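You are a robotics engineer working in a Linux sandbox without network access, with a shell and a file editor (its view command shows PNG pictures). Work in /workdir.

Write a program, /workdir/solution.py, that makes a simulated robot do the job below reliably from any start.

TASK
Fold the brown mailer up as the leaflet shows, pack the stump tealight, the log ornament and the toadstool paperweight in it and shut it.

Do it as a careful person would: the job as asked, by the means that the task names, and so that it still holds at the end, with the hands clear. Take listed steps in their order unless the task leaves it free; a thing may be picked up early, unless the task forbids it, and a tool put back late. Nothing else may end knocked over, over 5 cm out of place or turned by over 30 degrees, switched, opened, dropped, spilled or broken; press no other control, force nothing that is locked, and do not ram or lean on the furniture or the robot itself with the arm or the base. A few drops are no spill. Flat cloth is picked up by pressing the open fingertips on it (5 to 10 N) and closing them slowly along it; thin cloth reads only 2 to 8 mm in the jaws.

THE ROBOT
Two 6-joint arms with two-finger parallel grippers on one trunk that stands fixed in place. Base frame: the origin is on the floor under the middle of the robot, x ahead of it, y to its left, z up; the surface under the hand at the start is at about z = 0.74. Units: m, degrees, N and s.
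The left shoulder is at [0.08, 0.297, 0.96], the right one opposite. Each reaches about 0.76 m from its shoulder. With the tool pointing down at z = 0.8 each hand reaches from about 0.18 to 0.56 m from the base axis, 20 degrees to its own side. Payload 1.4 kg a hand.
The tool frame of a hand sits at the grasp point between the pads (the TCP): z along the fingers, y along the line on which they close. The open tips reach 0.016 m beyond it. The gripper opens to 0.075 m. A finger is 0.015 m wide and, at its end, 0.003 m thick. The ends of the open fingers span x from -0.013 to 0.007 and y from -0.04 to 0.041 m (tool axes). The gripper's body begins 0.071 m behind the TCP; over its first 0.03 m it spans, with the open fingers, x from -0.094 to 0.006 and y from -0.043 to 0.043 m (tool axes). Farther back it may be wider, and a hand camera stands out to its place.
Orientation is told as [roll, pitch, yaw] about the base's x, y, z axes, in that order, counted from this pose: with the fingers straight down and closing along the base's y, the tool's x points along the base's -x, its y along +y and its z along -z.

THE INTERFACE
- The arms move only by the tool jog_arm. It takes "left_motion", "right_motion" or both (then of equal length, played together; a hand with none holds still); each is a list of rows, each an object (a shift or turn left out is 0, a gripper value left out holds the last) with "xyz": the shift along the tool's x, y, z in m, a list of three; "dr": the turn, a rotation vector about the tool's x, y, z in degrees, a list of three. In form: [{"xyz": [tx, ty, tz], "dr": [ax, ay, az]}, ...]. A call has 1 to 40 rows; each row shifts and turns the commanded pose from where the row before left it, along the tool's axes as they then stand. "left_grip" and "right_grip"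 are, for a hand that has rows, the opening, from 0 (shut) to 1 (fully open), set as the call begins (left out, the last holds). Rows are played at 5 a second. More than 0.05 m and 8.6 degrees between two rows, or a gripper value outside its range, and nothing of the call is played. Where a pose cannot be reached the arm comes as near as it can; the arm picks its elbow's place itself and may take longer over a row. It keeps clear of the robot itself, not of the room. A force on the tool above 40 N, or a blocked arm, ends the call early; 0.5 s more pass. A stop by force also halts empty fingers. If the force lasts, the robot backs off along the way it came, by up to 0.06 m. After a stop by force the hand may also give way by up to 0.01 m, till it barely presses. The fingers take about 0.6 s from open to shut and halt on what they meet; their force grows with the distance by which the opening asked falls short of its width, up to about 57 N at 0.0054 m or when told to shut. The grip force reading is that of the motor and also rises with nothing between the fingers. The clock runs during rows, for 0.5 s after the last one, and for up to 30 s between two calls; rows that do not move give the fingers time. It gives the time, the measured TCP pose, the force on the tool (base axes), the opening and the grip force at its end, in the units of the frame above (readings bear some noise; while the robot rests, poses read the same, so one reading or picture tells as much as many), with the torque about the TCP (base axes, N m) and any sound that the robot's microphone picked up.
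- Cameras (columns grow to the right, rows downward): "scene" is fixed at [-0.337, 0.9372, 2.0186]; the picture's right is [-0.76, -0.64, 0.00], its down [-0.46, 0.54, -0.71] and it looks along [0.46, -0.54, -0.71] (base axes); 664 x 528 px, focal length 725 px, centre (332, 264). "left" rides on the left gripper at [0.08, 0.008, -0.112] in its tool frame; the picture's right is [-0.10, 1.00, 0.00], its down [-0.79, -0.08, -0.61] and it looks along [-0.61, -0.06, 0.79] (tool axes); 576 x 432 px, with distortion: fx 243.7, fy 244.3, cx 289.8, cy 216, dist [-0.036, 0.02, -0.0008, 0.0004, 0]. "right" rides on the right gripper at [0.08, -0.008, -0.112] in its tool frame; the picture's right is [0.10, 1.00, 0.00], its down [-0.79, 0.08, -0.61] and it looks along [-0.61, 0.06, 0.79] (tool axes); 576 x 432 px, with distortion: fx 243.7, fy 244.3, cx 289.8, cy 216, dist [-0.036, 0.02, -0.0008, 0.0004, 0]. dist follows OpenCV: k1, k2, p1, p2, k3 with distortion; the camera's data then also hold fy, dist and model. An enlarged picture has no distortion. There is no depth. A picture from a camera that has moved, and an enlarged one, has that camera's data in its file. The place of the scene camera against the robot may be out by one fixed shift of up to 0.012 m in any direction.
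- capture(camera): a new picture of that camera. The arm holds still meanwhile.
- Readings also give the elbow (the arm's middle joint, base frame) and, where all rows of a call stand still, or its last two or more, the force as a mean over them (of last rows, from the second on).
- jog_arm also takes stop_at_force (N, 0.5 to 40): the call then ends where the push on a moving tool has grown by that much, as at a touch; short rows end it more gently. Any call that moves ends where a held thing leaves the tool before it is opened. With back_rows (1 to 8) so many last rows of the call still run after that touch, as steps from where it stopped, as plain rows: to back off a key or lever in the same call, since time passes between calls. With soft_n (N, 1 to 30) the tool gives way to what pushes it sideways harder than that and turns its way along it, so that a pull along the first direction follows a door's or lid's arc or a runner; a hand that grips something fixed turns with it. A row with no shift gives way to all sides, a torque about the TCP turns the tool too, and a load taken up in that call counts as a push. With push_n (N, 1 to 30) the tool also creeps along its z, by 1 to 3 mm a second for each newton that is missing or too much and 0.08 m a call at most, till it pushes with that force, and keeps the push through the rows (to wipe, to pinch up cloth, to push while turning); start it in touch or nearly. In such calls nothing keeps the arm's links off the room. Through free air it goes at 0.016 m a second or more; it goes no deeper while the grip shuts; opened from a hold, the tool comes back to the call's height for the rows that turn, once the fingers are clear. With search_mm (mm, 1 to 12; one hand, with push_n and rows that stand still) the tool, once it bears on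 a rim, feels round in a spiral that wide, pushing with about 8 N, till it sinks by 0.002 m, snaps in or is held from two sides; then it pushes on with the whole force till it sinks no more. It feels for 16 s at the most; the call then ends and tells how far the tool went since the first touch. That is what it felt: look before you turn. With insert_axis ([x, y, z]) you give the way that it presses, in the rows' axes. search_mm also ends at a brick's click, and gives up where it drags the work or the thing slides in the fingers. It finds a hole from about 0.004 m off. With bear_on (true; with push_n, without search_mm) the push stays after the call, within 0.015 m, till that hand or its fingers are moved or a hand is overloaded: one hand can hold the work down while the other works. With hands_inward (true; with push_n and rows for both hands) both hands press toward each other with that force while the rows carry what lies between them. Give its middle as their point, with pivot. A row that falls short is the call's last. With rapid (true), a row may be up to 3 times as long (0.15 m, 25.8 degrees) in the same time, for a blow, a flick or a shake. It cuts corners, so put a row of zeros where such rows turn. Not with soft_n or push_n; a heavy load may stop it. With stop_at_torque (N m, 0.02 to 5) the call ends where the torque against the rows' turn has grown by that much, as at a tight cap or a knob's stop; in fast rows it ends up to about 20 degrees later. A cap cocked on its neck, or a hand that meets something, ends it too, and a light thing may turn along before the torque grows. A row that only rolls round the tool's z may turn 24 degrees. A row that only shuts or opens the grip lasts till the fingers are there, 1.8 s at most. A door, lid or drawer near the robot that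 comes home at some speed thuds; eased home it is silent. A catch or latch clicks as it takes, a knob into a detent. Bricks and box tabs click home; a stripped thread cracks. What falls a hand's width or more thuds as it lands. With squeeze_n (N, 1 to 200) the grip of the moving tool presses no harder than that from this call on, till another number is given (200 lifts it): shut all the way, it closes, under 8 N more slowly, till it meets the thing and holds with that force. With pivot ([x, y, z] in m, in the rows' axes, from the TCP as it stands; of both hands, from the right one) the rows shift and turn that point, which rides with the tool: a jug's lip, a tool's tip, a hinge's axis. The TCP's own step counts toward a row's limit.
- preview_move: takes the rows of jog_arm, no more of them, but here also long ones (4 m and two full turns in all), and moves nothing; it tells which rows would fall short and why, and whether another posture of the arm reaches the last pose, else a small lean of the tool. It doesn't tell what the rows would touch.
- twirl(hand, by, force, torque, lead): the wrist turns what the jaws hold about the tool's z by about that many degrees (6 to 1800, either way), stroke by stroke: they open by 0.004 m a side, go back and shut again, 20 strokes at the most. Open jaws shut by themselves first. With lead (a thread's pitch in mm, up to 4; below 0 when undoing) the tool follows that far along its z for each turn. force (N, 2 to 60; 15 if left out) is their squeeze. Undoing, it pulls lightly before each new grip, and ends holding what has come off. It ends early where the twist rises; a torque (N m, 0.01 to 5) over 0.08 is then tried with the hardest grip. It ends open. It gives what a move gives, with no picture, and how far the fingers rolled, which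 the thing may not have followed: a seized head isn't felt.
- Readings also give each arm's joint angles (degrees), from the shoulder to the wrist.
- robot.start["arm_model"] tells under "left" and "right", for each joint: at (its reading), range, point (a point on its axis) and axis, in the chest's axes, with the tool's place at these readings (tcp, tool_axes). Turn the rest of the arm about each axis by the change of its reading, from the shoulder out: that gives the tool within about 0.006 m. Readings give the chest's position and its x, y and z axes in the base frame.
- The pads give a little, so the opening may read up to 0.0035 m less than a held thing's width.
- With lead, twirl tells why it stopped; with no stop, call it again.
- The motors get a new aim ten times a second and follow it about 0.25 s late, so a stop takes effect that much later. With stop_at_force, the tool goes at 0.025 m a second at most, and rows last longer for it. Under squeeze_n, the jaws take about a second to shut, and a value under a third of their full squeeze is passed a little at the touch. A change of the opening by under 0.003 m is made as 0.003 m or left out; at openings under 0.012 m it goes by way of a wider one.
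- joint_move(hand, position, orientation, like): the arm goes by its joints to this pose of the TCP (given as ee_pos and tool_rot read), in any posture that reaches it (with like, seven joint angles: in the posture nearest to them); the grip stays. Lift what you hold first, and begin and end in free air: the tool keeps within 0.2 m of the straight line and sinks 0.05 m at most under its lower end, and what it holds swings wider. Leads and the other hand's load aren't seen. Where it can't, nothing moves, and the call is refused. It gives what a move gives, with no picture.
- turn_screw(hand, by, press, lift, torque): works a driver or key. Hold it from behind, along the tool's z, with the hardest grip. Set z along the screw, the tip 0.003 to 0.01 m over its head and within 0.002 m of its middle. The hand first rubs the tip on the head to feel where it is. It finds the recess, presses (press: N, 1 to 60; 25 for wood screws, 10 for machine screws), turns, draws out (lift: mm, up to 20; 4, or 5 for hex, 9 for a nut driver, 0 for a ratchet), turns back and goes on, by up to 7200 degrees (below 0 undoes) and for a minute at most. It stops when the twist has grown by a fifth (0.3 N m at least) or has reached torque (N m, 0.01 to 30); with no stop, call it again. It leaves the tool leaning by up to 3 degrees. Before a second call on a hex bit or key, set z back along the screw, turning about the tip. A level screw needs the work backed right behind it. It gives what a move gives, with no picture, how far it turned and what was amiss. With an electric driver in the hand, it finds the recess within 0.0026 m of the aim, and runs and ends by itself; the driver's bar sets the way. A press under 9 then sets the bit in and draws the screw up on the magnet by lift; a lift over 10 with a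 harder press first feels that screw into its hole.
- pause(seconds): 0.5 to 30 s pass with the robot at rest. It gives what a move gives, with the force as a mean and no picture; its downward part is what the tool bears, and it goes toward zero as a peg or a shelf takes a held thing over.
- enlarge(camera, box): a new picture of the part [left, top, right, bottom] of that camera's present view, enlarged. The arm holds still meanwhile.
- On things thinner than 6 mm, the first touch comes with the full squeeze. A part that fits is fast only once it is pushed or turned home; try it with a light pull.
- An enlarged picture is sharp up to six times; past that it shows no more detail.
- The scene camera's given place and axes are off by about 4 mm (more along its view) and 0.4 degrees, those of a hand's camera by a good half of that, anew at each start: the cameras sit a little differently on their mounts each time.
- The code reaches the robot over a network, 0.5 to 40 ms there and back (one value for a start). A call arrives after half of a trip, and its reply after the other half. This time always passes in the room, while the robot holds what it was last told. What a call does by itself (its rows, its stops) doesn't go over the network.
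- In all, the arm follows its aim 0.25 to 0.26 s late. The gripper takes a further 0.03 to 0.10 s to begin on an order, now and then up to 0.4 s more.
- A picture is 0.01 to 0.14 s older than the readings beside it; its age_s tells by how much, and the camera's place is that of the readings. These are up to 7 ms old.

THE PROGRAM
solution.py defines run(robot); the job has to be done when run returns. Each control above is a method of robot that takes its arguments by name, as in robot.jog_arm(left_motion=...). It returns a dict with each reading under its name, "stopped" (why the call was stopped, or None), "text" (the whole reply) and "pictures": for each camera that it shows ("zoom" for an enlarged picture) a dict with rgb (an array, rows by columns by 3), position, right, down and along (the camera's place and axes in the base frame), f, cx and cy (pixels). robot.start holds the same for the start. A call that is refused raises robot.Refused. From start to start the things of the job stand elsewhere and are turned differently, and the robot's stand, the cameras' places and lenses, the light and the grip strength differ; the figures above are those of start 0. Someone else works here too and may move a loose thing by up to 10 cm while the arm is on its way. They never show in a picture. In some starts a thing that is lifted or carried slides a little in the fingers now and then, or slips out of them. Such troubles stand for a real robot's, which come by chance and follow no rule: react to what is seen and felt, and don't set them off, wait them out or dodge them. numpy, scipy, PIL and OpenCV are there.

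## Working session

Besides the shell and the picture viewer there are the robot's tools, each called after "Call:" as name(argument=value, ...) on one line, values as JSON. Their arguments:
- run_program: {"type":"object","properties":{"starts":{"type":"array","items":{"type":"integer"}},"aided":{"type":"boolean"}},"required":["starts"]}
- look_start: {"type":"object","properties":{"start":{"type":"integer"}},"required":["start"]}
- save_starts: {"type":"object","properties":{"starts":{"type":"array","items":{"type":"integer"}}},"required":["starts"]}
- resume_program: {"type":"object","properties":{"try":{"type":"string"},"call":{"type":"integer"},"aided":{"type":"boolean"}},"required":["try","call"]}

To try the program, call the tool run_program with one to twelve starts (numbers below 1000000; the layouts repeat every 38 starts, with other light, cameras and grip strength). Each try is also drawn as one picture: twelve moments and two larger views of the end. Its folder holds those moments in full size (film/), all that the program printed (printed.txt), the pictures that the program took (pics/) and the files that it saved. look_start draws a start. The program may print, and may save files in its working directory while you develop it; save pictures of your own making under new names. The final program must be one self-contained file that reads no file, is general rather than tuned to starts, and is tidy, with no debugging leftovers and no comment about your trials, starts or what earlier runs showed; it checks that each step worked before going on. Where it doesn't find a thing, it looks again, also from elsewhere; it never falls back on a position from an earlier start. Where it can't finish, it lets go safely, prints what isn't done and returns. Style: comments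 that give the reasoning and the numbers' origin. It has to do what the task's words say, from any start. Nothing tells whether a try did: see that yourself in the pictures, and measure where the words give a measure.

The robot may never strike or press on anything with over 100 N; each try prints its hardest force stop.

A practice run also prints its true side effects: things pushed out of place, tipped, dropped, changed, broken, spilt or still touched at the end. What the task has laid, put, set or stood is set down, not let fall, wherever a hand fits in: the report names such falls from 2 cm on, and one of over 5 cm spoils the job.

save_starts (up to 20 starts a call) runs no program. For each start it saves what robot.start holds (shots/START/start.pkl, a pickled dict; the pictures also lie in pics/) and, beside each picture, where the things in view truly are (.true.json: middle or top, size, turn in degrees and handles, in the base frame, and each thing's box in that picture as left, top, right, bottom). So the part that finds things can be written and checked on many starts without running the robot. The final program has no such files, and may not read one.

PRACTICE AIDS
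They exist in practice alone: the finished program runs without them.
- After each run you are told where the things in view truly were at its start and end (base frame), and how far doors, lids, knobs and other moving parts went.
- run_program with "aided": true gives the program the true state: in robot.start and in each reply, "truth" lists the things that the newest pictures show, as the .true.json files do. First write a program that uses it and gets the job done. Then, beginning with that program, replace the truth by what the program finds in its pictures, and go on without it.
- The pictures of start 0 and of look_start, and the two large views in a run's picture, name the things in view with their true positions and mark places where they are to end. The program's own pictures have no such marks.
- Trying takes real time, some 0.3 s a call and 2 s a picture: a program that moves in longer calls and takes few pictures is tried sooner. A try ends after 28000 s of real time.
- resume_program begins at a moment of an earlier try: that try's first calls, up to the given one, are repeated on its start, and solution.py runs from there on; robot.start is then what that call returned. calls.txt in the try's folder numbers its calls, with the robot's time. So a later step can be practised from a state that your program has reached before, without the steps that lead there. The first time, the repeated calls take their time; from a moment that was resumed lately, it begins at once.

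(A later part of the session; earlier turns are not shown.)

```bash
cd /workdir; cat S G; ./S 059 4 18 37 | cut -c1-260
```

```text
#!/usr/bin/env python3
# usage: S RUN [starts] - compact summary of the logs
import sys,re,glob
run=sys.argv[1]
for d in ([ 'runs/%s_start%s'%(run,s) for s in sys.argv[2:]] or sorted(glob.glob('runs/%s_start*'%run))):
    out=[]; last=None; n=0
    for l in open(d+'/log.txt'):
        l=l.rstrip()
        if re.match(r'  \d|CAL|PLAN',l): continue
        if l.startswith('SEE'):
            m=re.search(r'card(\d+).*moved \((-?\d+),(-?\d+),(-?\d+)\)',l)
            if int(m[1])>=93 and abs(int(m[2]))+abs(int(m[3]))<25 and abs(int(m[4]))<10: continue
            t='see#%s:c%s(%s,%s,%s)'%(l.split()[1],*m.groups())
        elif l.startswith('TRY'):
            w=l.split()
            if w[-2]=='0': continue
            t='RETRY(%s %s#%s)'%(w[3],w[-2],w[-1])
        elif l.startswith('MARK'): t='['+l.split()[1]+'#'+l.split()[2]+']'
        elif l.endswith('heard: click, click'): t='CC'
        elif l.startswith(('PARK','PACK')): t=l.split()[0].lower()+':'+l.split()[1][:3]
        elif 'MARGIN' in l: t='margin(%s)'%' '.join(l.split()[1:4])
        elif 'WITHDRAW' in l: t='WD(%s)'%','.join(x for x in re.findall(r"'(\w+):",l) if x not in('move','achieve','act','run'))
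        elif 'leant' in l: t='leant#'+l.split()[1][1:]; 
        elif l.startswith('!! #'):
            t=l.split()[1]+':'+re.sub(r'; the commanded pose.*|\(the readings.*|, approached as far as the arm can| \(1 is at the shoulder\)|the ','',' '.join(l.split()[4:]))[:95]
        else: t=l[:200]
        k=re.sub(r'#\d+','',t)
        if k==last: n+=1; continue
        if n: out.append('x%d'%(n+1))
        n=0; last=k; out.append(t)
    s=' '.join(out)
    print(d[5:],s if len(s)<1100 else s[:850]+' ... '+s[-200:])
#!/bin/bash
# usage: G RUN_startS pattern lines [keep-regex]  - compact log excerpt without the side panels' angles
grep -m1 -A$3 "$2" runs/$1/log.txt | cut -c1-260 | sed -E 's/(fe|be|o|t|i)[+-]:-?[0-9]+ ?//g; s/^ +[0-9]+s //; s/F:(89|90|91) //; s/B:(89|90|91) //; s/w[+-]:9[3-6] //g; s/ \| / /; s/(crease_|lower_|front_)//'
059_start4 [set_up#0] park:log park:toa [walls#88] WD(start_walls) RETRY(front 1#111) #153:left hand out of reach: row 13 (row 13: arm would meet robot's body; short by 0.003 m and 1.0 d WD(front_wall) RETRY(front 1#166) #168:left hand out of reach: row 13 (ro
059_start18 [set_up#0] park:toa WD(park,take,choose_grip,parking) FAILED find room for the toadstool paperweight
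059_start37 [set_up#0] park:log park:toa [walls#101] [all_ears#166] [outer_walls#198] [inner_walls#234] CC x2 [contents#308] pack:stu pack:log pack:toa [wings#381] [lid#435] RETRY(lid 1#479) RETRY(lid 2#486) RETRY(lid 3#493) WD(lid) FAILED shut the lid
```

```bash
cd /workdir && grep -E "PLAN|CAL" runs/059_start{4,18}/log.txt | cut -c1-420; grep -E "^SEE" runs/059_start37/log.txt | tail -6 | cut -c1-250; echo; grep -E "^SEE" runs/059_start4/log.txt | tail -9 | cut -c1-200;  grep -E "#153|#168" runs/059_start4/log.txt | cut -c1-300; for s in 6 32 2 20 17 12 14 23 30; do grep -E "^SEE" runs/059_start$s/log.txt | tail -1 | cut -c1-200; done
```

```text
runs/059_start4/log.txt:CAL  0.75 0.79 0.71 0.71 0.77 0.71 0.64 0.61 0.74 0.57 0.81 0.76 0.85 0.72 (326,80,-30) (323,85,-30,0) {'scene': np.float32(0.5489602), 'left': np.float32(0.44760126), 'right': np.float32(0.52061164)}
runs/059_start4/log.txt:PLAN [350. -35.   0.] [420.   0. -90.] foot [840. 570. 580. 600. 610. 845. 840.] table y -545.0 660.0 {'l': ('(244,305,117)', 'l', '(242,309,750,117,0)'), 't': ('(326,-303,0)', 'r', '(321,-295,750,-4,0)'), 's': ('(331,375,0)', 'l', '(328,381,750,111,0)')}
runs/059_start18/log.txt:CAL  0.72 0.80 0.78 0.68 0.83 0.87 0.77 0.75 0.73 0.66 0.82 0.81 0.83 0.82 (330,93,-68) (336,93,-68,0) {'scene': np.float32(0.5319742), 'left': np.float32(0.543159), 'right': np.float32(0.52806)}
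runs/059_start18/log.txt:PLAN [390. -35.   0.] [420.   0. -90.] foot [870. 875. 640. 640. 635. 630. 880.] table y -490.0 700.0 {'t': ('(230,-148,0)', 'r', '(238,-148,750,179,0)'), 'l': ('(277,514,126)', 'l', '(285,511,750,-51,0)'), 's': ('(257,390,0)', 'l', '(264,384,750,44,0)')}
SEE 405  0.71 0.48 0.53 card99 (428,7,-90) moved (0,0,0) w+=93/96 | err fe+:-6 be+:-10 be-:-9 i-:-6
SEE 433  0.74 0.40 0.52 card99 (427,8,-90) moved (0,1,0) w-=93/95 | err fe+:-6 be+:-10 t+:6 be-:-9 i-:-6
SEE 477  0.51 0.51 0.50 card99 (424,6,-90) moved (-3,-2,0) lid=81/91 tuck=94/88 | err lid:-10 tuck:6 fe+:-7 be+:-10 t+:6 be-:-8
SEE 484  0.92 0.52 0.47 card98 (424,6,-90) moved (0,0,0) lid=80/91 tuck=95/88 | err lid:-11 tuck:7 fe+:-8 be+:-10 be-:-6
SEE 491  0.90 0.53 0.44 card98 (424,6,-90) moved (0,0,0) lid=80/92 tuck=95/88 | err lid:-11 tuck:7 fe+:-8 be+:-9
SEE 498  0.64 0.46 0.44 card98 (424,6,-90) moved (0,0,0) lid=80/92 tuck=95/88 | err lid:-11 tuck:7 fe+:-8 be+:-8

SEE 109  0.80 0.67 0.63 card99 (348,-23,-3) moved (1,0,0) base=6/6 B=6/6 F=0/1 | err 
SEE 114  0.75 0.58 card98 (349,-24,-3) moved (0,0,0) base=5/6 B=6/6 | err 
SEE 121  0.65 0.62 card96 (349,-24,-3) moved (0,0,0) base=8/8 B=8/8 | err 
SEE 132  0.75 0.65 0.59 card99 (347,-20,-3) moved (-2,4,0) base=9/9 B=9/9 F=20/22 | err 
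SEE 149  0.69 0.44 0.68 card98 (347,-20,-3) moved (0,0,0) B=82/83 be+=-25/-26 be-=-26/-26 | err 
SEE 164  0.56 0.44 0.67 card98 (347,-19,-3) moved (0,1,0) F=20/21 fe+=1/0 fe-=1/0 | err 
SEE 179  0.56 0.44 0.66 card98 (347,-19,-3) moved (0,0,0) F=20/21 fe+=1/0 fe-=1/0 | err 
SEE 194  0.56 0.44 0.68 card98 (347,-19,-3) moved (0,0,0) F=20/21 fe+=1/0 fe-=1/0 | err 
SEE 209  0.74 0.34 0.70 card98 (347,-18,-3) moved (0,0,0) F=20/21 fe+=1/0 fe-=1/0 | err 
!! #153 jog_arm 13 left hand out of reach, approached as far as the arm can: row 13 (row 13: the arm would meet the robot's body; short by 0.003 m and 1.0 degrees)
!! #168 jog_arm 13 left hand out of reach, approached as far as the arm can: row 13 (row 13: the arm would meet the robot's body; short by 0.005 m and 1.0 degrees)
SEE 538  0.56 0.28 0.23 card97 (426,-1,-89) moved (-1,-4,0) lid=87/91 tuck=81/88 | err tuck:-7 be+:-10 fe-:-8 be-:-10 t-:-11
SEE 435  0.54 0.29 0.29 card95 (429,-6,-88) moved (-3,-1,1) lid=88/91 tuck=81/88 | err tuck:-7 fe+:-8 be+:-11 i+:-6 fe-:-7 be-:-11 t-:-10
SEE 492  0.48 0.42 0.48 card98 (431,0,-90) moved (-2,-4,0) lid=87/91 tuck=86/88 | err be-:-9
SEE 495  0.55 0.40 0.42 card96 (431,-9,-90) moved (-1,-8,0) lid=85/91 tuck=88/88 | err lid:-6 fe+:-7 be+:-11 i+:-8 fe-:-7 be-:-10
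SEE 515  0.31 0.28 0.32 card93 (433,9,-91) moved (2,6,-1) lid=90/91 tuck=85/88 | err fe+:-6 be+:11 w+:-6 t+:8 be-:-6 i-:6
SEE 472  0.50 0.41 0.36 card98 (425,-7,-90) moved (-3,-2,1) lid=93/91 tuck=89/88 | err fe+:-8 be+:-10 i+:-7 be-:-7
SEE 513  0.38 0.38 0.43 card97 (434,-11,-91) moved (0,-3,-1) lid=90/91 tuck=86/88 | err fe+:-6 be+:-10 i+:-9 fe-:-6 be-:-9 t-:-38 i-:-45
SEE 447  0.50 0.39 0.47 card94 (429,2,-90) moved (-2,0,1) lid=89/91 tuck=86/88 | err fe+:-10 be+:9 o+:-13 t+:7 be-:-9
SEE 453  0.46 0.37 0.36 card99 (425,-12,-90) moved (-1,-4,0) lid=91/91 tuck=88/88 | err fe+:-6 be+:-10 w+:-6 i+:-6 fe-:-8 be-:-9 t-:-33 i-:-30
```

```bash
cd /workdir && ./S 059 6 32 2 20 17 12 14 23 30
```

```text
059_start6 [set_up#0] park:log park:stu see#97:c99(-7,-20,-9) [walls#110] WD(start_walls) RETRY(front 1#133) [all_ears#201] see#231:c91(0,1,0) [outer_walls#233] see#241:c92(-1,-1,0) see#259:c89(1,0,0) see#267:c90(0,1,0) [inner_walls#269] CC x2 [contents#341] pack:stu WD(pack,pack,take,pinch) !! SEARCH stump tealight pack:stu pack:log pack:toa #409:stopped in row 3 (right hand): force on tool passed its limit at 40 N  WD(take,steer) !! SEARCH toadstool paperweight pack:toa [wings#446] [lid#495] DONE 541 795s F:89 B:91 lid:91 tuck:88 fe+:90 be+:90 w+:95 o+:90 t+:87 i+:92 fe-:90 be-:90 w-:95 o-:90 t-:93 i-:86
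059_start32 [set_up#0] park:toa [walls#72] [all_ears#139] see#153:c91(0,-1,0) [outer_walls#171] see#179:c84(0,-2,0) see#205:c91(1,-1,0) [inner_walls#207] CC x2 [contents#279] pack:stu pack:log pack:toa [wings#345] [lid#392] DONE 438 665s F:89 B:91 lid:91 tuck:88 fe+:90 be+:90 w+:95 o+:90 t+:85 i+:94 fe-:90 be-:90 w-:95 o-:90 t-:93 i-:87
059_start2 [set_up#0] park:toa park:stu see#88:c99(31,-14,-11) [walls#107] [all_ears#176] [outer_walls#208] [inner_walls#244] CC x2 [contents#319] pack:stu park:log pack:log pack:toa [wings#398] [lid#449] DONE 495 723s F:89 B:91 lid:91 tuck:88 fe+:90 be+:90 w+:95 o+:90 t+:92 i+:87 fe-:90 be-:90 w-:95 o-:90 t-:90 i-:90
059_start20 [set_up#0] park:log park:toa see#107:c99(-1,18,-12) [walls#120] [all_ears#188] [outer_walls#220] [inner_walls#256] CC x2 [contents#330] pack:stu pack:log pack:toa [wings#397] [lid#452] DONE 498 740s F:89 B:91 lid:91 tuck:88 fe+:90 be+:90 w+:95 o+:90 t+:86 i+:94 fe-:90 be-:90 w-:95 o-:90 t-:89 i-:90
059_start17 [set_up#0] park:toa WD(park,park,take,pinch) !! SEARCH toadstool paperweight park:toa see#97:c99(8,17,-2) [walls#99] [all_ears#165] [outer_walls#197] [inner_walls#233] CC x2 [contents#309] pack:stu pack:log pack:toa #356:stopped in row 2 (right hand): held thing left tool WD(pack,pack) !! SEARCH toadstool paperweight pack:toa #384:stopped in row 2 (right hand): held thing left tool WD(pack,pack) !! SEARCH toadstool paperweight pack:toa [wings#422] [lid#474] DONE 518 745s F:89 B:91 lid:91 tuck:88 fe+:90 be+:90 w+:94 o+:90 t+:85 i+:94 fe-:90 be-:90 w-:95 o-:90 t-:92 i-:87
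059_start12 [set_up#0] park:stu park:toa WD(park,park,take,pinch) !! SEARCH toadstool paperweight see#93:c98(7,-13,13) [walls#107] [all_ears#173] [outer_walls#205] see#213:c91(0,-1,0) [inner_walls#241] CC x2 [contents#319] pack:stu pack:log pack:toa [wings#382] [lid#431] DONE 475 720s F:89 B:91 lid:91 tuck:88 fe+:90 be+:90 w+:95 o+:90 t+:83 i+:97 fe-:90 be-:90 w-:95 o-:90 t-:93 i-:87
059_start14 [set_up#0] park:log park:toa see#89:c99(25,12,9) [walls#103] margin(front_wall left -99) margin(stand_by left -99) #154:left hand out of reach: row 3 (row 3: joint 4 at its end; short by 0.008 m and 1.0 degrees) margin(shift_box left -99) [all_ears#170] [outer_walls#202] [inner_walls#238] CC #298:stopped in row 3 (left hand): force on tool passed its limit at 40 N  WD(lock_side,press_side) RETRY(inner 1#311) RETRY(inner 2#336) CC [contents#362] pack:stu pack:log pack:toa [wings#423] [lid#471] DONE 516 777s F:89 B:91 lid:91 tuck:88 fe+:90 be+:90 w+:96 o+:90 t+:83 i+:97 fe-:90 be-:90 w-:95 o-:90 t-:90 i-:89
059_start23 [set_up#0] park:log see#71:c99(8,13,-11) [walls#84] [all_ears#150] [outer_walls#182] [inner_walls#218] CC x2 [contents#290] pack:stu pack:log pack:toa [wings#353] [lid#405] DONE 450 674s F:89 B:91 lid:91 tuck:88 fe+:90 be+:90 w+:95 o+:90 t+:84 i+:95 fe-:90 be-:90 w-:95 o-:90 t-:92 i-:88
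059_start30 [set_up#0] park:toa see#70:c99(9,15,-10) see#82:c99(14,7,-14) [walls#95] [all_ears#161] [outer_walls#193] [inner_walls#229] CC #286:heard: click, click | stopped in row 2 (left hand): force on tool passed its limit at 40 N  WD(lock_side,press_side) [contents#299] pack:stu pack:log pack:toa [wings#365] [lid#414] DONE 456 670s F:89 B:91 lid:91 tuck:88 fe+:90 be+:90 w+:94 o+:90 t+:86 i+:94 fe-:90 be-:90 w-:95 o-:90 t-:92 i-:88
```

```bash
cd /workdir && ./G 059_start17 'PARK toad' 22 | cut -c1-200; echo ......; ./G 059_start17 'PACK toad' 62 | grep -vE "go_to|stand_by|withdraw|SEE" | cut -c1-200
```

```text
PARK toadstool paperweight (382,-244,0)
travel:45 R (-5,377,67)>(-4,375,70) F(1,0,0) w72.3  (407,131,176,0)
take:47 R (-2,379,26)>(-2,376,29) F(0,-1,-1) w72.3  (407,131,176,0) s(396,418,750,46,0) l(639,258,750,-26,0) t(403,-311,750,-37,0)
take:48 R (-2,379,26)>(-2,379,26) F(0,1,0) w72.3  (407,131,176,0) s(396,418,750,46,0) l(639,258,750,-26,0) t(403,-311,750,-37,0)
take:49 R (-2,379,2)>(0,379,1) F(0,0,0) w72.3  (407,131,176,0) s(396,418,750,46,0) l(639,258,750,-26,0) t(403,-311,750,-37,0)
take:50 R (-2,379,2)>(-2,381,0) F(0,0,0) w0.8  (407,131,176,0) s(396,418,750,46,0) l(639,258,750,-26,0) t(403,-311,750,-37,0)
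!! WITHDRAW ['park:2129', 'park:1285', 'take:1246', 'pinch:896']
withdraw:52 R (-2,381,0)>(-2,380,0) F(0,0,0) w16.9  (407,131,176,0)
withdraw:53 R (-2,381,0)>(-2,380,0) F(0,0,0) w16.9  (407,131,176,0)
withdraw:54 R (-2,381,108)>(-3,380,105) F(0,0,1) w16.9  (407,131,176,0)
withdraw:56 L (-42,148,200)>(-42,149,200) F(0,0,0) w15.9  (407,131,176,0)
withdraw:57 L (-44,156,214)>(-45,155,211) F(2,1,2) w15.9  (407,131,176,0)
withdraw:58 L (-44,156,214)>(-44,155,211) F(0,0,1) w15.9  (407,131,176,0)
!! SEARCH toadstool paperweight
go_to:59 L (-126,261,192)>(-125,261,193) F(-1,0,0) w0.0 R (-76,537,192)>(-78,536,188) F(3,1,2) w0.0  (407,131,176,0)
go_to:63 L (-37,209,223)>(-38,208,220) F(3,0,2) w0.0 R (6,475,223)>(4,474,221) F(3,0,2) w0.0  (407,131,176,0)
stand_by:67 L (-39,146,200)>(-39,148,200) F(-1,0,1) w0.0 R (-12,293,200)>(-13,294,199) F(2,0,1) w0.0  (407,131,176,0)
SEE 68  0.65 0.67 0.65 card99 (409,132,-184) moved (-1,1,0)  err 
PARK toadstool paperweight (407,-309,0)
travel:71 R (24,441,67)>(26,440,70) F(0,1,-2) w72.1  (407,131,176,0)
take:73 R (26,442,26)>(29,441,28) F(-1,0,1) w72.1  (407,131,176,0) s(396,418,750,46,0) l(639,258,750,-26,0) t(403,-311,750,-37,0)
take:74 R (26,442,26)>(26,442,25) F(-1,0,0) w72.1  (407,131,176,0) s(396,418,750,46,0) l(639,258,750,-26,0) t(403,-311,750,-37,0)
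take:75 R (26,442,2)>(26,442,2) F(0,-1,-2) w72.1  (407,131,176,0) s(396,418,750,46,0) l(639,258,750,-26,0) t(403,-311,750,-37,0)
......
PACK toadstool paperweight (400,-380,0)
travel:351 R (-22,384,69)>(-22,382,70) F(-1,-1,-1) w72.1 (427,1,-91,0)
take:353 R (-24,385,28)>(-25,384,28) F(-1,0,-1) w72.1 (427,1,-91,0) s(429,44,753,43,0) l(429,-2,753,-2,0) t(395,-383,750,-37,0)
take:354 R (-24,385,4)>(-26,384,5) F(0,1,-1) w72.1 (427,1,-91,0) s(429,44,753,43,0) l(429,-2,753,-2,0) t(395,-383,750,-37,0)
take:355 R (-24,385,4)>(-24,385,5) F(0,0,-1) w41.9 (427,1,-91,0) s(429,44,753,43,0) l(429,-2,753,-2,0) t(398,-383,750,-38,0)
!! #356 jog_arm 2 stopped in row 2 (right hand): the held thing left the tool; the commanded pose is now the measured one
pack:357 R (-26,385,31)>(-26,384,31) F(0,0,1) w0.0 (427,1,-91,0) s(429,44,753,43,0) l(429,-2,753,-2,0) t(398,-382,750,-38,0)
!! WITHDRAW ['pack:2130', 'pack:1310', 'move:2098', 'move:844']
!! SEARCH toadstool paperweight
PACK toadstool paperweight (404,-380,0)
travel:378 R (-19,384,69)>(-19,382,71) F(-1,0,-2) w72.5 (427,1,-91,0)
take:380 R (-21,386,28)>(-18,384,31) F(-1,1,-1) w72.5 (427,1,-91,0) s(429,44,753,43,0) l(429,-2,753,-2,0) t(398,-382,750,-38,0)
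take:381 R (-21,386,28)>(-21,387,28) F(0,0,-1) w72.5 (427,1,-91,0) s(429,44,753,43,0) l(429,-2,753,-2,0) t(398,-382,750,-38,0)
take:382 R (-21,386,4)>(-21,388,3) F(0,0,-2) w72.5 (427,1,-91,0) s(429,44,753,43,0) l(429,-2,753,-2,0) t(398,-382,750,-38,0)
take:383 R (-21,386,4)>(-21,388,3) F(0,0,0) w44.5 (427,1,-91,0) s(429,44,753,43,0) l(429,-2,753,-2,0) t(399,-387,750,-37,1)
!! #384 jog_arm 2 stopped in row 2 (right hand): the held thing left the tool; the commanded pose is now the measured one
pack:385 R (-25,388,28)>(-25,388,28) F(0,0,0) w20.1 (427,1,-91,0) s(429,44,753,43,0) l(429,-2,753,-2,0) t(394,-395,750,-32,0)
!! WITHDRAW ['pack:2130', 'pack:1310', 'move:2098', 'move:844']
!! SEARCH toadstool paperweight
PACK toadstool paperweight (400,-395,0)
travel:402 R (-22,398,69)>(-21,396,70) F(0,1,-1) w72.1 (427,1,-91,0)
take:404 R (-24,397,28)>(-22,397,30) F(0,1,-2) w72.1 (427,1,-91,0) s(429,44,753,43,0) l(429,-2,753,-2,0) t(394,-395,750,-32,0)
take:405 R (-24,397,28)>(-24,398,28) F(-1,1,-3) w72.1 (427,1,-91,0) s(429,44,753,43,0) l(429,-2,753,-2,0) t(394,-395,750,-32,0)
take:406 R (-24,397,4)>(-25,398,3) F(-1,0,-3) w72.1 (427,1,-91,0) s(429,44,753,43,0) l(429,-2,753,-2,0) t(394,-395,750,-32,0)
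take:407 R (-24,397,4)>(-25,398,2) F(0,0,0) w44.2 (427,1,-91,0) s(429,44,753,43,0) l(429,-2,753,-2,0) t(394,-396,750,-32,0)
pack:408 R (-24,397,34)>(-30,396,28) F(0,0,2) w44.2 (427,1,-91,0) s(429,44,753,43,0) l(429,-2,753,-2,0) t(389,-394,775,-32,1)
pack:409 R (-12,185,82)>(-13,184,81) F(2,-1,0) w44.2 (427,1,-91,0) s(429,44,753,43,0) l(429,-2,753,-2,0) t(411,-182,827,-33,1)
pack:410 R (-6,43,80)>(-8,43,80) F(3,-3,0) w44.2 (427,1,-91,0) s(429,44,753,43,0) l(429,-2,753,-2,0) t(420,-42,825,-33,1)
pack:411 R (1,43,34)>(1,43,34) F(1,-1,0) w44.2 (427,1,-91,0) s(429,44,753,43,0) l(429,-2,753,-2,0) t(428,-42,779,-33,9)
set_down:412 R (1,43,15)>(1,42,16) F(0,-1,-1) w44.2 (427,1,-91,0) s(429,44,753,43,0) l(429,-2,753,-2,0) t(428,-42,762,-33,8)
set_down:413 R (1,43,15)>(1,43,14) F(1,-1,0) w44.2 (427,1,-91,0) s(429,44,753,43,0) l(429,-2,753,-2,0) t(428,-42,759,-33,9)
set_down:414 R (1,43,7)>(2,41,10) F(0,0,0) w44.2 (427,1,-91,0) s(429,44,753,43,0) l(429,-2,753,-2,0) t(430,-40,756,-33,8)
set_down:415 R (1,43,7)>(2,41,10) F(0,0,-1) w51.2 (427,1,-91,0) s(429,44,753,43,0) l(430,3,753,-6,0) t(430,-41,753,-33,0)
set_down:416 R (1,43,94)>(0,44,90) F(-1,0,1) w51.2 (427,1,-91,0) s(429,44,753,43,0) l(430,3,753,-6,0) t(429,-41,753,-32,0)
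pack:418 R (-25,180,122)>(-24,179,120) F(0,1,0) w51.2 (427,1,-91,0) s(429,44,753,43,0) l(430,3,753,-6,0) t(429,-41,753,-32,0)
MARK wings 422 599s
TRY fold the wings in 0 422
clamped:423 L (-51,60,95)>(-52,62,94) F(1,-1,-1) w40.0 (427,1,-91,0)
clamped:424 L (-54,45,27)>(-52,45,27) F(-2,1,0) w40.0 (427,1,-91,0)
clamped:425 L (-54,45,27)>(-52,45,27) F(0,0,0) w2.3 (429,0,-91,0)
clamped:426 L (-101,88,-22)>(-54,47,23) F(1,-2,-19) w2.3 (429,0,-91,0)
wing:427 R (109,116,101)>(106,118,99) F(-4,-2,2) w58.2 (429,0,-91,0)
```

```bash
cd /workdir && ./G 059_start6 'PACK stump' 8 | cut -c1-200; echo ......; ./G 059_start6 'PACK toad' 32 | grep -vE "go_to|stand_by|withdraw|SEE" | cut -c1-200; echo ....; ./G 059_start12 'PARK toad' 9 | cut -c1-200
```

```text
PACK stump tealight (480,334,0)
travel:342 L (63,331,69)>(65,332,70) F(-1,0,0) w74.8 (418,5,-89,0)
take:344 L (61,339,28)>(63,342,31) F(1,0,-1) w74.8 (418,5,-89,0) s(543,335,750,-81,0) l(376,384,750,-109,0) t(267,-382,750,165,0)
take:345 L (61,339,28)>(60,339,27) F(0,0,0) w74.8 (418,5,-89,0) s(543,335,750,-81,0) l(376,384,750,-109,0) t(267,-382,750,165,0)
take:346 L (61,339,4)>(60,339,4) F(0,0,0) w74.8 (418,5,-89,0) s(543,335,750,-81,0) l(376,384,750,-109,0) t(267,-382,750,165,0)
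take:347 L (61,339,4)>(59,338,2) F(0,0,0) w0.0 (418,5,-89,0) s(543,335,750,-81,0) l(376,384,750,-109,0) t(267,-382,750,165,0)
!! WITHDRAW ['pack:2130', 'pack:1302', 'take:1246', 'pinch:896']
withdraw:349 L (59,338,2)>(59,338,2) F(0,0,0) w16.1 (418,5,-89,0)
withdraw:350 L (59,338,2)>(59,338,2) F(-1,0,0) w16.1 (418,5,-89,0)
......
PACK toadstool paperweight (272,-387,0)
travel:405 R (-156,390,69)>(-155,389,70) F(-2,1,-2) w72.0 (419,5,-89,0)
take:407 R (-153,394,28)>(-151,392,29) F(1,0,-2) w72.0 (419,5,-89,0) s(418,50,753,-82,0) l(418,1,753,-180,0) t(267,-382,750,165,0)
take:408 R (-153,394,28)>(-155,393,27) F(0,1,0) w72.0 (419,5,-89,0) s(418,50,753,-82,0) l(418,1,753,-180,0) t(267,-382,750,165,0)
!! #409 jog_arm 3 stopped in row 3 (right hand): the force on the tool passed its limit at 40 N (the readings are from after the stop); the commanded pose is now the measured one
take:410 R (-154,395,5)>(-154,395,5) F(0,0,0) w72.0 (419,5,-89,0) s(418,50,753,-82,0) l(418,1,753,-180,0) t(267,-382,750,165,0)
!! WITHDRAW ['take:1245', 'steer:884', 'move:2098', 'move:844']
!! SEARCH toadstool paperweight
PACK toadstool paperweight (273,-386,0)
travel:427 R (-155,388,69)>(-157,388,68) F(3,0,-1) w71.8 (419,5,-89,0)
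take:429 R (-154,392,28)>(-154,392,29) F(1,1,-1) w71.8 (419,5,-89,0) s(418,50,753,-82,0) l(418,1,753,-180,0) t(267,-382,750,165,0)
take:430 R (-154,392,4)>(-153,392,5) F(0,1,-5) w72.0 (419,5,-89,0) s(418,50,753,-82,0) l(418,1,753,-180,0) t(267,-382,750,165,0)
take:431 R (-154,392,4)>(-154,392,5) F(0,0,-2) w43.9 (419,5,-89,0) s(418,50,753,-82,0) l(418,1,753,-180,0) t(265,-382,750,166,0)
pack:432 R (-154,392,34)>(-156,391,32) F(-1,-1,2) w43.9 (419,5,-89,0) s(418,50,753,-82,0) l(418,1,753,-180,0) t(263,-382,776,166,0)
pack:433 R (-10,185,85)>(-13,186,85) F(3,-1,-1) w43.9 (419,5,-89,0) s(418,50,753,-82,0) l(418,1,753,-180,0) t(403,-183,831,-104,0)
pack:434 R (-4,43,83)>(-6,44,82) F(3,-3,0) w43.9 (419,5,-89,0) s(418,50,753,-82,0) l(418,1,753,-180,0) t(410,-40,830,-103,0)
pack:435 R (3,42,37)>(1,43,36) F(2,-2,0) w43.9 (419,5,-89,0) s(418,50,753,-82,0) l(418,1,753,-180,0) t(418,-39,784,-104,9)
set_down:436 R (3,42,17)>(3,41,19) F(0,0,-1) w43.9 (419,5,-89,0) s(418,50,753,-82,0) l(418,1,753,-180,0) t(420,-37,767,-104,9)
set_down:437 R (3,42,17)>(3,43,16) F(0,1,0) w43.9 (419,5,-89,0) s(418,50,753,-82,0) l(418,1,753,-180,0) t(419,-38,764,-104,9)
set_down:438 R (3,42,10)>(3,44,9) F(1,0,-1) w43.9 (419,5,-89,0) s(418,50,753,-82,0) l(418,1,753,-180,0) t(418,-38,757,-104,9)
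set_down:439 R (3,42,10)>(3,45,10) F(0,0,-2) w50.8 (419,5,-89,0) s(419,50,753,-82,0) l(419,2,753,-180,0) t(419,-40,753,-104,0)
set_down:440 R (3,42,96)>(3,46,92) F(-1,2,1) w50.8 (419,5,-89,0) s(419,50,753,-82,0) l(419,2,753,-180,0) t(418,-41,753,-102,0)
pack:442 R (-23,180,125)>(-22,179,122) F(-1,2,0) w50.8 (419,5,-89,0) s(419,50,753,-82,0) l(419,2,753,-180,0) t(418,-41,753,-102,0)
....
PARK toadstool paperweight (514,-247,0)
travel:61 R (186,100,67)>(187,101,71) F(3,-3,0) w72.5  (416,-58,55,0)
take:63 R (184,102,26)>(186,102,31) F(0,-1,-1) w72.5  (416,-58,55,0) s(360,360,750,-165,0) l(497,338,750,62,0) t(507,-323,750,-155,0)
take:64 R (184,102,26)>(183,102,26) F(2,1,-1) w72.5  (416,-58,55,0) s(360,360,750,-165,0) l(497,338,750,62,0) t(507,-323,750,-155,0)
take:65 R (184,102,2)>(184,102,1) F(2,-2,-2) w72.5  (416,-58,55,0) s(360,360,750,-165,0) l(497,338,750,62,0) t(507,-323,750,-155,0)
take:66 R (184,102,2)>(184,102,2) F(1,-1,-1) w0.0  (416,-58,55,0) s(360,360,750,-165,0) l(497,338,750,62,0) t(507,-323,750,-155,0)
!! WITHDRAW ['park:2129', 'park:1285', 'take:1246', 'pinch:896']
withdraw:68 R (184,102,2)>(184,102,2) F(-1,1,0) w15.9  (416,-58,55,0)
withdraw:69 R (184,102,2)>(184,102,2) F(-1,1,0) w15.9  (416,-58,55,0)
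withdraw:70 R (184,102,108)>(183,103,103) F(0,1,1) w15.9  (416,-58,55,0)
```

```bash
cd /workdir && grep -A62 -m1 "roll_side:29[0-9]" runs/059_start14/log.txt | grep -vE "stand_by|withdraw|clamped" | cut -c1-230 | sed -E 's/(fe|be|o|t|i)\+:-?[0-9]+ ?//g; s/^ +[0-9]+s //'; echo; grep -B7 -A3 "#286" runs/059_start30/log.txt | cut -c1-230 | sed -E 's/(fe|be|o|t|i)\+:-?[0-9]+ ?//g; s/^ +[0-9]+s //'
```

```text
crease_top:279 L (0,215,100)>(-2,215,99) F(2,2,-1) w0.0 | F:90 B:88 t-:53 i-:23 (429,4,-89,0)
roll_side:280 L (0,126,45)>(1,128,48) F(1,-1,-3) w43.5 | F:90 fe-:89 be-:89 o-:51 t-:60 i-:24 (429,4,-89,0)
roll_side:281 L (-5,71,69)>(-1,81,62) F(-1,-3,2) w43.7 | F:90 fe-:90 be-:90 o-:90 t-:53 i-:23 (429,4,-89,0)
roll_side:282 L (35,47,38)>(26,69,29) F(3,-3,-2) w44.0 | F:90 B:88 fe-:90 be-:90 o-:90 t-:98 i-:39 (430,2,-90,0)
press_side:283 L (32,95,22)>(32,84,25) F(1,1,0) w43.7 | F:90 B:88 fe-:90 be-:90 o-:90 t-:99 i-:53 (430,2,-90,0)
press_side:284 L (32,95,22)>(33,89,26) F(3,-3,-3) w10.7 | F:90 fe-:90 be-:90 o-:90 t-:69 i-:111 (431,2,-90,0)
press_side:285 L (-42,145,-63)>(29,92,15) F(10,-6,-29) w10.3 | F:90 fe-:90 be-:90 o-:90 t-:69 i-:111 (431,2,-90,0)
!! #286 jog_arm 4 heard: click, click | stopped in row 2 (left hand): the force on the tool passed its limit at 40 N (the readings are from after the stop); the commanded pose is now the measured one
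press_side:287 L (38,87,25)>(37,87,25) F(1,-1,-1) w10.5 | F:90 fe-:90 be-:90 o-:90 t-:84 i-:96 (435,0,-90,1)
!! WITHDRAW ['lock_side:1762', 'press_side:1726', 'move:2098', 'move:844']
withdraw:289 L (37,87,25)>(37,87,24) F(0,-1,0) w26.5 | F:90 fe-:90 be-:90 o-:90 t-:84 i-:96 (433,1,-90,1)
```

```bash
cd /workdir && cat src/c_vision.py
```

```text
# -------------------------------------------------------------------- pictures

class View:
    """One picture with its camera's data."""

    def __init__(self, name, picture, reply):
        self.name, self.rgb = name, picture['rgb']
        self.height, self.width = self.rgb.shape[:2]
        self.focal = np.array([picture['f'], picture.get('fy', picture['f'])])
        self.centre = np.array([picture['cx'], picture['cy']])
        self.distortion = picture.get('dist', (0, 0, 0, 0))
        self.position = np.array(picture['position']) * 1000
        U, _, V = np.linalg.svd(np.stack([picture['right'], picture['down'], picture['along']], 1))
        self.axes = U @ V
        # Card is brown. Red less blue is linear in the light, so it places an edge without bias;
        # their ratio ignores shadows, so it tells regions apart.
        colour = self.rgb.astype(np.float32)
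        self.warmth = colour[..., 0] - colour[..., 2]
        smooth = cv2.GaussianBlur(colour, (0, 0), 1.5) + 4
        self.hue = np.log(smooth[..., 0] / smooth[..., 2])
        self.hidden = np.zeros((self.height, self.width), np.uint8)
        for hand in HANDS:
            p, R = tool_reading(reply, hand)
            for piece in fingers(reply[hand + '_width'] * 1000):
                self.hide(piece @ R.T + p, 4 if hand == name else 12)
            arm = joints(hand, p, R)
            if hand == name:
                self.tool = p, R
            elif arm is not None:
                links = np.r_[arm[1][1:5], [p + R @ (-44, 0, -110), p + R @ (80, 0, -125)]]
                for ball in np.linspace(links[:-1], links[1:], 10).reshape(-1, 1, 3):
                    self.hide(ball, 35)

    def redness(self):
        """About 0 for card, wood and grey, and well above for the toadstool's cap."""
        colour = np.log(cv2.GaussianBlur(self.rgb.astype(np.float32), (0, 0), 1) + 4)
        return colour[..., 0] + colour[..., 2] - 2 * colour[..., 1]

    def pixels(self, local):
        """Pixels of points given in the camera's axes."""
        depth = np.maximum(local[..., 2], 10)
        x, y = local[..., 0] / depth, local[..., 1] / depth
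        k1, k2, p1, p2 = self.distortion[:4]
        r2 = np.minimum(x * x + y * y, 4)
        gain = 1 + k1 * r2 + k2 * r2 * r2
        bent = [x * gain + 2 * p1 * x * y + p2 * (r2 + 2 * x * x), y * gain + p1 * (r2 + 2 * y * y) + 2 * p2 * x * y]
        return np.stack(bent, -1) * self.focal + self.centre

    def hide(self, piece, margin):
        """Mark the pixels that a convex piece covers, widened by a margin in mm."""
        local = (piece - self.position) @ self.axes
        if local[:, 2].max() > 10:
            hull = cv2.convexHull(self.pixels(local).clip(-9000, 9000).astype(np.int32))
            cv2.fillConvexPoly(self.hidden, hull, 1)
            cv2.polylines(self.hidden, [np.r_[hull, hull]], True, 1, 1 + int(2 * margin * self.focal[0] / max(local[:, 2].max(), 100)))

    def shows(self, uv):
        """Which pixels lie in the picture and are not covered by the robot."""
        inside = (uv > 3).all(-1) & (uv[..., 0] < self.width - 4) & (uv[..., 1] < self.height - 4)
        return inside & (self.lookup(self.hidden, uv) == 0)

    def lookup(self, image, uv):
        return image[(uv[..., 1] + .5).astype(int).clip(0, self.height - 1),
                     (uv[..., 0] + .5).astype(int).clip(0, self.width - 1)]


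def card_hits(placed, c, points, skip):
    """Along the rays from c through the points (at 1), the nearest hit on a panel other than skip."""
    nearest = np.full(len(points), np.inf)
    for name, (R, t, _) in placed.items():
        eye, rays = (c - t) @ R, (points - c) @ R
        with np.errstate(divide='ignore', invalid='ignore'):
            reach = -eye[2] / rays[:, 2]
        outline = PANELS[name][3]
        spot = eye[:2] + np.nan_to_num(reach, posinf=0, neginf=0)[:, None] * rays[:, :2]
        hit = (reach > 0) & (skip != name) & (spot > outline.min(0)).all(1) & (spot < outline.max(0)).all(1)
        hit[hit] = within(outline, spot[hit])
        nearest[hit] = np.minimum(nearest[hit], reach[hit])
    return nearest


class Outline:
    """The mailer's edges as a view should show them, given the terms x."""

    def __init__(self, belief, view, x):
        c, axes, camera_twists = belief.camera(view, x)
        placed = belief.panels(x)
        points, normals, tangents, names = [], [], [], []
        for name, (R, t, _) in placed.items():
            p, n = EDGES[name]
            facing = UP * np.sign((c - t) @ R[:, 2])        # take the rim of the face that is seen
            points.append((p + facing * CARD / 2) @ R.T + t)
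            normals.append(n @ R.T)
            tangents.append(np.cross(n, UP) @ R.T)
            names += [name] * len(p)
        points, normals, tangents = map(np.concatenate, (points, normals, tangents))
        names = np.array(names)
        local = (points - c) @ axes
        uv = view.pixels(local)
        seen = view.shows(uv) & (local[:, 2] > 20)
        behind = np.full(len(points), np.inf)
        behind[seen] = card_hits(placed, c, points[seen] + 1.5 * normals[seen], names[seen])
        gap = (behind - 1) * np.linalg.norm(local, axis=1)
        seen &= gap > -1
        points, normals, tangents, local = points[seen], normals[seen], tangents[seen], local[seen]
        self.uv, self.names = uv[seen], names[seen]
        self.on_card = np.isfinite(behind[seen])
        self.along = unit(view.pixels(local + tangents @ axes) - self.uv)
        self.out = self.along @ [[0, -1], [1, 0]]
        self.out *= np.sign(((view.pixels(local + normals @ axes) - self.uv) * self.out).sum(1))[:, None]
        # Where the dark cut face is turned to the camera, the picture darkens outward whatever lies behind.
        self.either_way = self.on_card & ((unit(c - points) * normals).sum(1) < .25)
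        # Pixels by which each point moves for a unit of each term.
        self.shift = np.zeros((len(points), 2, len(x)))
        for k in (0, 1):
            slope = np.stack([view.pixels(local + .5 * a)[:, k] - view.pixels(local - .5 * a)[:, k] for a in axes], 1)
            wrench = np.c_[np.cross(points, slope), slope]
            for name, (*_, twists) in placed.items():
                mine = self.names == name
                self.shift[mine, k] = wrench[mine] @ (twists - camera_twists).T
        self.slope = np.einsum('ik,ikn->in', self.out, self.shift)

    def spread(self, P):
        """How far the edges may lie from their expected place, in pixels."""
        return np.sqrt(((self.slope @ P) * self.slope).sum(1))

    def search(self, view, reach):
        """Offsets of the edges found across the outline within reach pixels, and their weights."""
        image = cv2.GaussianBlur(view.warmth, (0, 0), max(.7, reach / 10))
        steps = np.arange(-reach, reach + .1, .5)
        spots = self.uv[:, None] + self.out[:, None] * steps[None, :, None]
        profile = sum(map_coordinates(image, (spots + k * self.along[:, None]).T[::-1], order=1, mode='nearest').T
                      for k in (-1.5, 0, 1.5))
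        drop = -gaussian_filter1d(profile, 1.2, axis=1, order=1)
        drop[self.either_way] = abs(drop[self.either_way])
        rows = np.arange(len(drop))
        best = np.argmax(drop * np.exp(-.5 * (steps / reach) ** 2), 1).clip(1, len(steps) - 2)
        before, peak, after = (drop[rows, best + k] for k in (-1, 0, 1))
        offset = steps[best] + .5 * np.clip(.5 * (before - after) / np.minimum(before - 2 * peak + after, -1e-6), -1, 1)
        strong = max(np.percentile(peak, 70), 1e-3) * np.where(self.on_card, .4, .8)
        return offset, np.clip(peak / strong, 0, 1) ** 2


def lock_on(belief, view, x, rng):
    """Find the outline roughly: try guesses drawn from the belief and narrow down on the best."""
    P = belief.P
    for _ in range(8):
        outline = Outline(belief, view, x)
        free = np.flatnonzero(~outline.on_card)[::2]
        if len(free) < 15:
            break
        band = np.percentile(outline.spread(P), 70)
        if band < 2:
            break
        values, vectors = np.linalg.eigh(P)
        guesses = rng.standard_normal((1200, len(x))) @ (vectors * np.sqrt(values.clip(0))).T
        guesses[0] = 0
        uv = outline.uv[free] + (guesses @ outline.shift[free].reshape(-1, len(x)).T).reshape(len(guesses), -1, 2)
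        step = outline.out[free] * np.clip(band / 2, 3, 14)
        contrast = view.lookup(view.hue, uv - step) - view.lookup(view.hue, uv + step)
        score = (np.clip(contrast / .6, -1, 1) * view.shows(uv)).sum(1)
        best = guesses[np.argsort(-score)[:40]]
        # Keep only what moves the outline, so that unseen terms stay at their means.
        J = outline.slope[free]
        gain = np.linalg.solve(np.linalg.inv(belief.P) + J.T @ J / len(free) * 25, J.T @ J / len(free) * 25)
        x = belief.x + gain @ (x + best[:10].mean(0) - belief.x)
        P = .6 * np.cov(best.T) + .12 * P
    return x


def fit_outline(belief, view, x, reaches):
    """Iterated Kalman update on the outline's edges. Returns the terms, their covariance, the
    outline and for each of its points how well the picture bears it out (0 to 1)."""
    prior = np.linalg.inv(belief.P)
    for reach in reaches:
        outline = Outline(belief, view, x)
        if len(outline.uv) < 20:
            return None
        offset, strength = outline.search(view, reach)
        J, step = outline.slope, np.zeros(len(x))
        tolerance = max(.7, reach / 5)
        for _ in range(6):
            support = strength / (1 + ((offset - J @ step) / (1.5 * tolerance)) ** 2) ** 2
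            weight = support / (1.2 * tolerance) ** 2
            information = prior + J.T @ (J * weight[:, None])
            step = np.linalg.solve(information, J.T @ (weight * offset) + prior @ (belief.x - x))
        x = x + step
    return x, np.linalg.inv(information), outline, support


def table_map(belief, view, image, grid, z=TABLE):
    """An image as it falls on a level plane, sampled at the grid's (x, y), and where it is seen."""
    c, R, _ = belief.camera(view, belief.x)
    local = (np.dstack([grid, np.full(grid.shape[:2], z)]) - c) @ R
    uv = view.pixels(local).astype(np.float32)
    return cv2.remap(image, uv[..., 0], uv[..., 1], cv2.INTER_LINEAR), view.shows(uv) & (local[..., 2] > 20)


def find_blank(belief, views):
    """The share of the flat blank's outline that these views bear out between them, and its (x, y, yaw)."""
    cell, half = 4., 72
    grid = np.stack(np.meshgrid(np.arange(-100, 960, cell), np.arange(-640, 680, cell), indexing='ij'), -1)
    hues, seen = map(np.array, zip(*(table_map(belief, view, view.hue, grid, TABLE + CARD) for view in views)))
    points, normals = (np.concatenate([edges[k] for edges in EDGES.values()])[:, :2] for k in (0, 1))
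    free = ~np.any([within(panel[3], points + 8 * normals) for panel in PANELS.values()], 0)
    points, normals = points[free][::2], normals[free][::2]
    # Contrast across the outline for 24 directions, so that trying a place is a sum of shifted maps.
    contrast = []
    for direction in range(0, 360, 15):
        dx, dy = round(2 * cos(direction)), round(2 * sin(direction))
        inner, outer = (np.roll(hues, (s * dx, s * dy), (1, 2)) for s in (1, -1))
        contrast.append((np.clip((inner - outer) / .6, -1, 1) * seen).sum(0) / seen.sum(0).clip(1))
    rows, columns = grid.shape[0] - 2 * half, grid.shape[1] - 2 * half
    best = (-1, None)
    for yaw in range(-180, 180, 3):
        R = rz(yaw)[:2, :2]
        corners = np.round(points @ R.T / cell).astype(int) + half
        turned = normals @ R.T
        directions = np.round(np.degrees(np.arctan2(turned[:, 1], turned[:, 0])) / 15).astype(int) % 24
        score = sum(contrast[d][i:i + rows, j:j + columns] for (i, j), d in zip(corners.clip(0, 2 * half), directions))
        i, j = np.unravel_index(score.argmax(), score.shape)
        best = max(best, (score[i, j] / len(points), (*grid[i + half, j + half], yaw)))
    return best


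# ----------------------------------------------------------------- silhouettes

CELL = 5.
GRID = np.stack(np.meshgrid(np.arange(100, 950, CELL), np.arange(-750, 750, CELL), indexing='ij'), -1)
HUE_STEP = .72      # from the table to the card; a colour cast shifts both alike


def disc(radius):
    cells = np.arange(-(radius // CELL), radius // CELL + 1) * CELL
    return (np.hypot(*np.meshgrid(cells, cells)) <= radius).astype(np.uint8)


def climb(score, x, steps):
    """The nearest maximum of score, by trying each of the steps either way, ever smaller."""
    best = score(x)
    for scale in (8, 4, 2, 1):
        for _ in range(12):
            before = best
            for step in np.r_[steps, -steps]:
                trial = score(x + scale * step)
                if trial > best:
                    best, x = trial, x + scale * step
            if best == before:
                break
    return x


def laid(points, place):
    """Points of a thing's own frame in the base frame, for the thing at (x, y, yaw) on the table."""
    return points @ rz(place[2]).T + (*place[:2], TABLE)


def card_outlines(place, angles):
    return [laid(PANELS[name][3] @ R[:, :2].T + t, place) for name, (R, t) in fold(angles).items()]


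def card_points(place, angles):
    return laid(np.concatenate([FACES[name] @ R.T + t for name, (R, t) in fold(angles).items()]), place)


class Sight:
    """A view read by regions. Unlike edges, these lead back from far off and tell a flap that
    stands from one that lies; so regions serve to find and to check, and edges to measure."""

    def __init__(self, belief, view, card_hue, table=None):
        self.view = view
        self.eye, self.axes, _ = belief.camera(view, belief.x)
        # The tone is 0 for the table and 1 for card. The grey robot and the white leaflet lie between
        # and count neither way; nor does what lies off the table, where floor and wall look like card.
        self.tone = 1 + (view.hue - card_hue) / HUE_STEP
        self.valid = view.hidden == 0
        if table is not None:
            self.valid &= self.mask([table]) > 0
        self.evidence = (np.interp(self.tone, (.2, .35, .5, .7), (-1, 0, 0, 1)) * self.valid).astype(np.float32)

    def pixels(self, points):
        return self.view.pixels((points - self.eye) @ self.axes)

    def mask(self, outlines, convex=False):
        mask = np.zeros_like(self.view.hidden)
        for outline in outlines:
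            corners = (16 * self.pixels(outline)).clip(-1e6, 1e6).astype(np.int32)
            cv2.fillPoly(mask, [cv2.convexHull(corners) if convex else corners], 1, shift=4)
        return mask

    def scale(self, point):
        """mm per pixel at a point."""
        return np.linalg.norm(point - self.eye) / self.view.focal[0]

    def cover(self, outlines, convex=False):
        """The pixels of card less those of table that the outlines cover."""
        mask = self.mask(outlines, convex)
        return cv2.mean(self.evidence, mask)[0] * cv2.countNonZero(mask)

    def samples(self, points):
        """The evidence at these points, 0 where they are not in view."""
        local = (points - self.eye) @ self.axes
        uv = self.view.pixels(local)
        return self.view.lookup(self.evidence, uv) * (self.view.shows(uv) & (local[..., 2] > 20))

    def on_grid(self, image, z=0):
        """An image as it falls on the cells of GRID at this height, and which cells it shows from above 25 degrees."""
        points = np.dstack([GRID, np.full(GRID.shape[:2], TABLE + z)])
        uv = self.pixels(points)
        seen = self.view.shows(uv) & ((points - self.eye) @ self.axes[:, 2] > 20) & (unit(self.eye - points)[..., 2] > sin(25))
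        return self.view.lookup(image, uv), seen


def card_hue(belief, view):
    """The card's hue in a view that the belief fits; the upper part, as an arm may cover some of it."""
    sight = Sight(belief, view, 0)
    card = sight.mask(card_outlines(belief.x[belief.at['mailer']], belief.angles())) > 0
    return np.percentile(view.hue[card & sight.valid], 70) - .01


def on_card(sights, points):
    """The share of card, as against table, that the views show at points (..., n, 3)."""
    evidence = np.concatenate([sight.samples(points) for sight in sights], -1)
    return evidence.clip(0).sum(-1) / (abs(evidence).sum(-1) + 1)


def likely_places(sights, place, angles):
    """Places within 160 mm and 96 degrees of place where the mailer best falls on card, in all views at once."""
    points = card_points(np.zeros(3), angles)[::9] - TABLE * UP
    shifts = np.stack(np.meshgrid(*[np.arange(-160, 161, 16)] * 2, 0), -1).reshape(-1, 1, 3)
    options = []
    for yaw in place[2] + np.arange(-96, 97, 8):
        score = sum(sight.samples(laid(points, (*place[:2], yaw)) + shifts).sum(1) for sight in sights)
        options.append((score.max(), *(place[:2] + shifts[score.argmax(), 0, :2]), yaw))
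    return np.array(sorted(options)[-4:])[:, 1:]


def map_table(sights, place):
    """From views of the blank at place: the table top's outline, and for each y of GRID the x at which
    the free top ends, at the leaflet's foot or else at the wall."""
    bare = np.zeros(GRID.shape[:2], np.uint8)
    for sight in sights:
        tone, seen = sight.on_grid(sight.tone)
        bare |= seen & (tone < .2)
    bare = cv2.morphologyEx(bare, cv2.MORPH_OPEN, disc(10))
    blank = np.zeros_like(bare)
    for outline in card_outlines(place, {}):
        cv2.fillPoly(blank, [np.round((outline[:, :2] - GRID[0, 0]) / CELL)[:, ::-1].astype(np.int32)], 1)
    # Close the holes that the blank and the things leave; other blue things in the room stay apart.
    labels = cv2.connectedComponents(cv2.morphologyEx(bare | blank, cv2.MORPH_CLOSE, disc(45), borderValue=0))[1]
    top = labels == np.median(labels[blank > 0])
    corners = cv2.convexHull(GRID[top & (bare > 0)].astype(np.float32))[:, 0]
    outline = np.pad(rim(corners.astype(float), 20)[0], ((0, 0), (0, 1)), constant_values=TABLE)
    return outline, np.where(~top & (GRID[..., 0] > 520), GRID[..., 0], GRID[-1, 0, 0]).min(0)


def find_things(sight, mailer):
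    """name: (quality, (x, y, yaw)) for the things that a view shows on the table beside the mailer's outlines."""
    view = sight.view
    known = sight.valid & (cv2.dilate(sight.mask(mailer), np.ones((7, 7))) == 0)
    sight.evidence = sight.evidence * known
    # Each thing fills a disc of 8 mm radius, and none reaches a ring of 50 mm.
    evidence, seen = sight.on_grid(sight.evidence, 10)
    core, around = (cv2.filter2D(evidence * seen, -1, kernel / kernel.sum()) for kernel in (disc(8), disc(55) - np.pad(disc(45), 2)))
    promise = np.where((core > .5) & (around < -.3), core - around, 0)
    found = {}
    for _ in range(8):
        if promise.max() == 0:
            break
        spot = GRID[np.unravel_index(promise.argmax(), promise.shape)]
        promise[np.linalg.norm(GRID - spot, axis=-1) < 40] = 0
        fits = {name: fit_thing(sight, known, name, spot) for name in SHAPES}
        name = max(fits, key=lambda name: fits[name][0])
        if name != LOG and fits[name][0] > 0:       # the two round ones differ by their colour
            inside = sight.mask([laid(SHAPES[name], fits[name][1])], True) > 0
            name = TOADSTOOL if np.median(view.redness()[inside]) > .35 else STUMP
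        if fits[name][0] > found.get(name, (.55,))[0]:
            found[name] = fits[name]
    return found


def fit_thing(sight, known, name, spot):
    """How well a thing's silhouette stands out from the table near spot (1 at best), and its place."""
    def cover(place):
        return sight.cover([laid(SHAPES[name], place)], True)
    place = max((np.r_[spot, yaw] for yaw in range(0, 180 if name == LOG else 1, 20)), key=cover)
    place = climb(cover, place, np.diag([.8, .8, 1.5])[:3 if name == LOG else 2])
    inside = sight.mask([laid(SHAPES[name], place)], True)
    width = 2 * round(8 / sight.scale(np.r_[spot, TABLE])) + 1
    border = (cv2.dilate(inside, np.ones((width, width))) > inside) & known
    if sight.view.shows(sight.pixels(laid(SHAPES[name], place))).mean() < .8 or not border.any():
        return 0, place
    return (sight.evidence[inside > 0].mean() - sight.evidence[border].mean()) / 2, place
```

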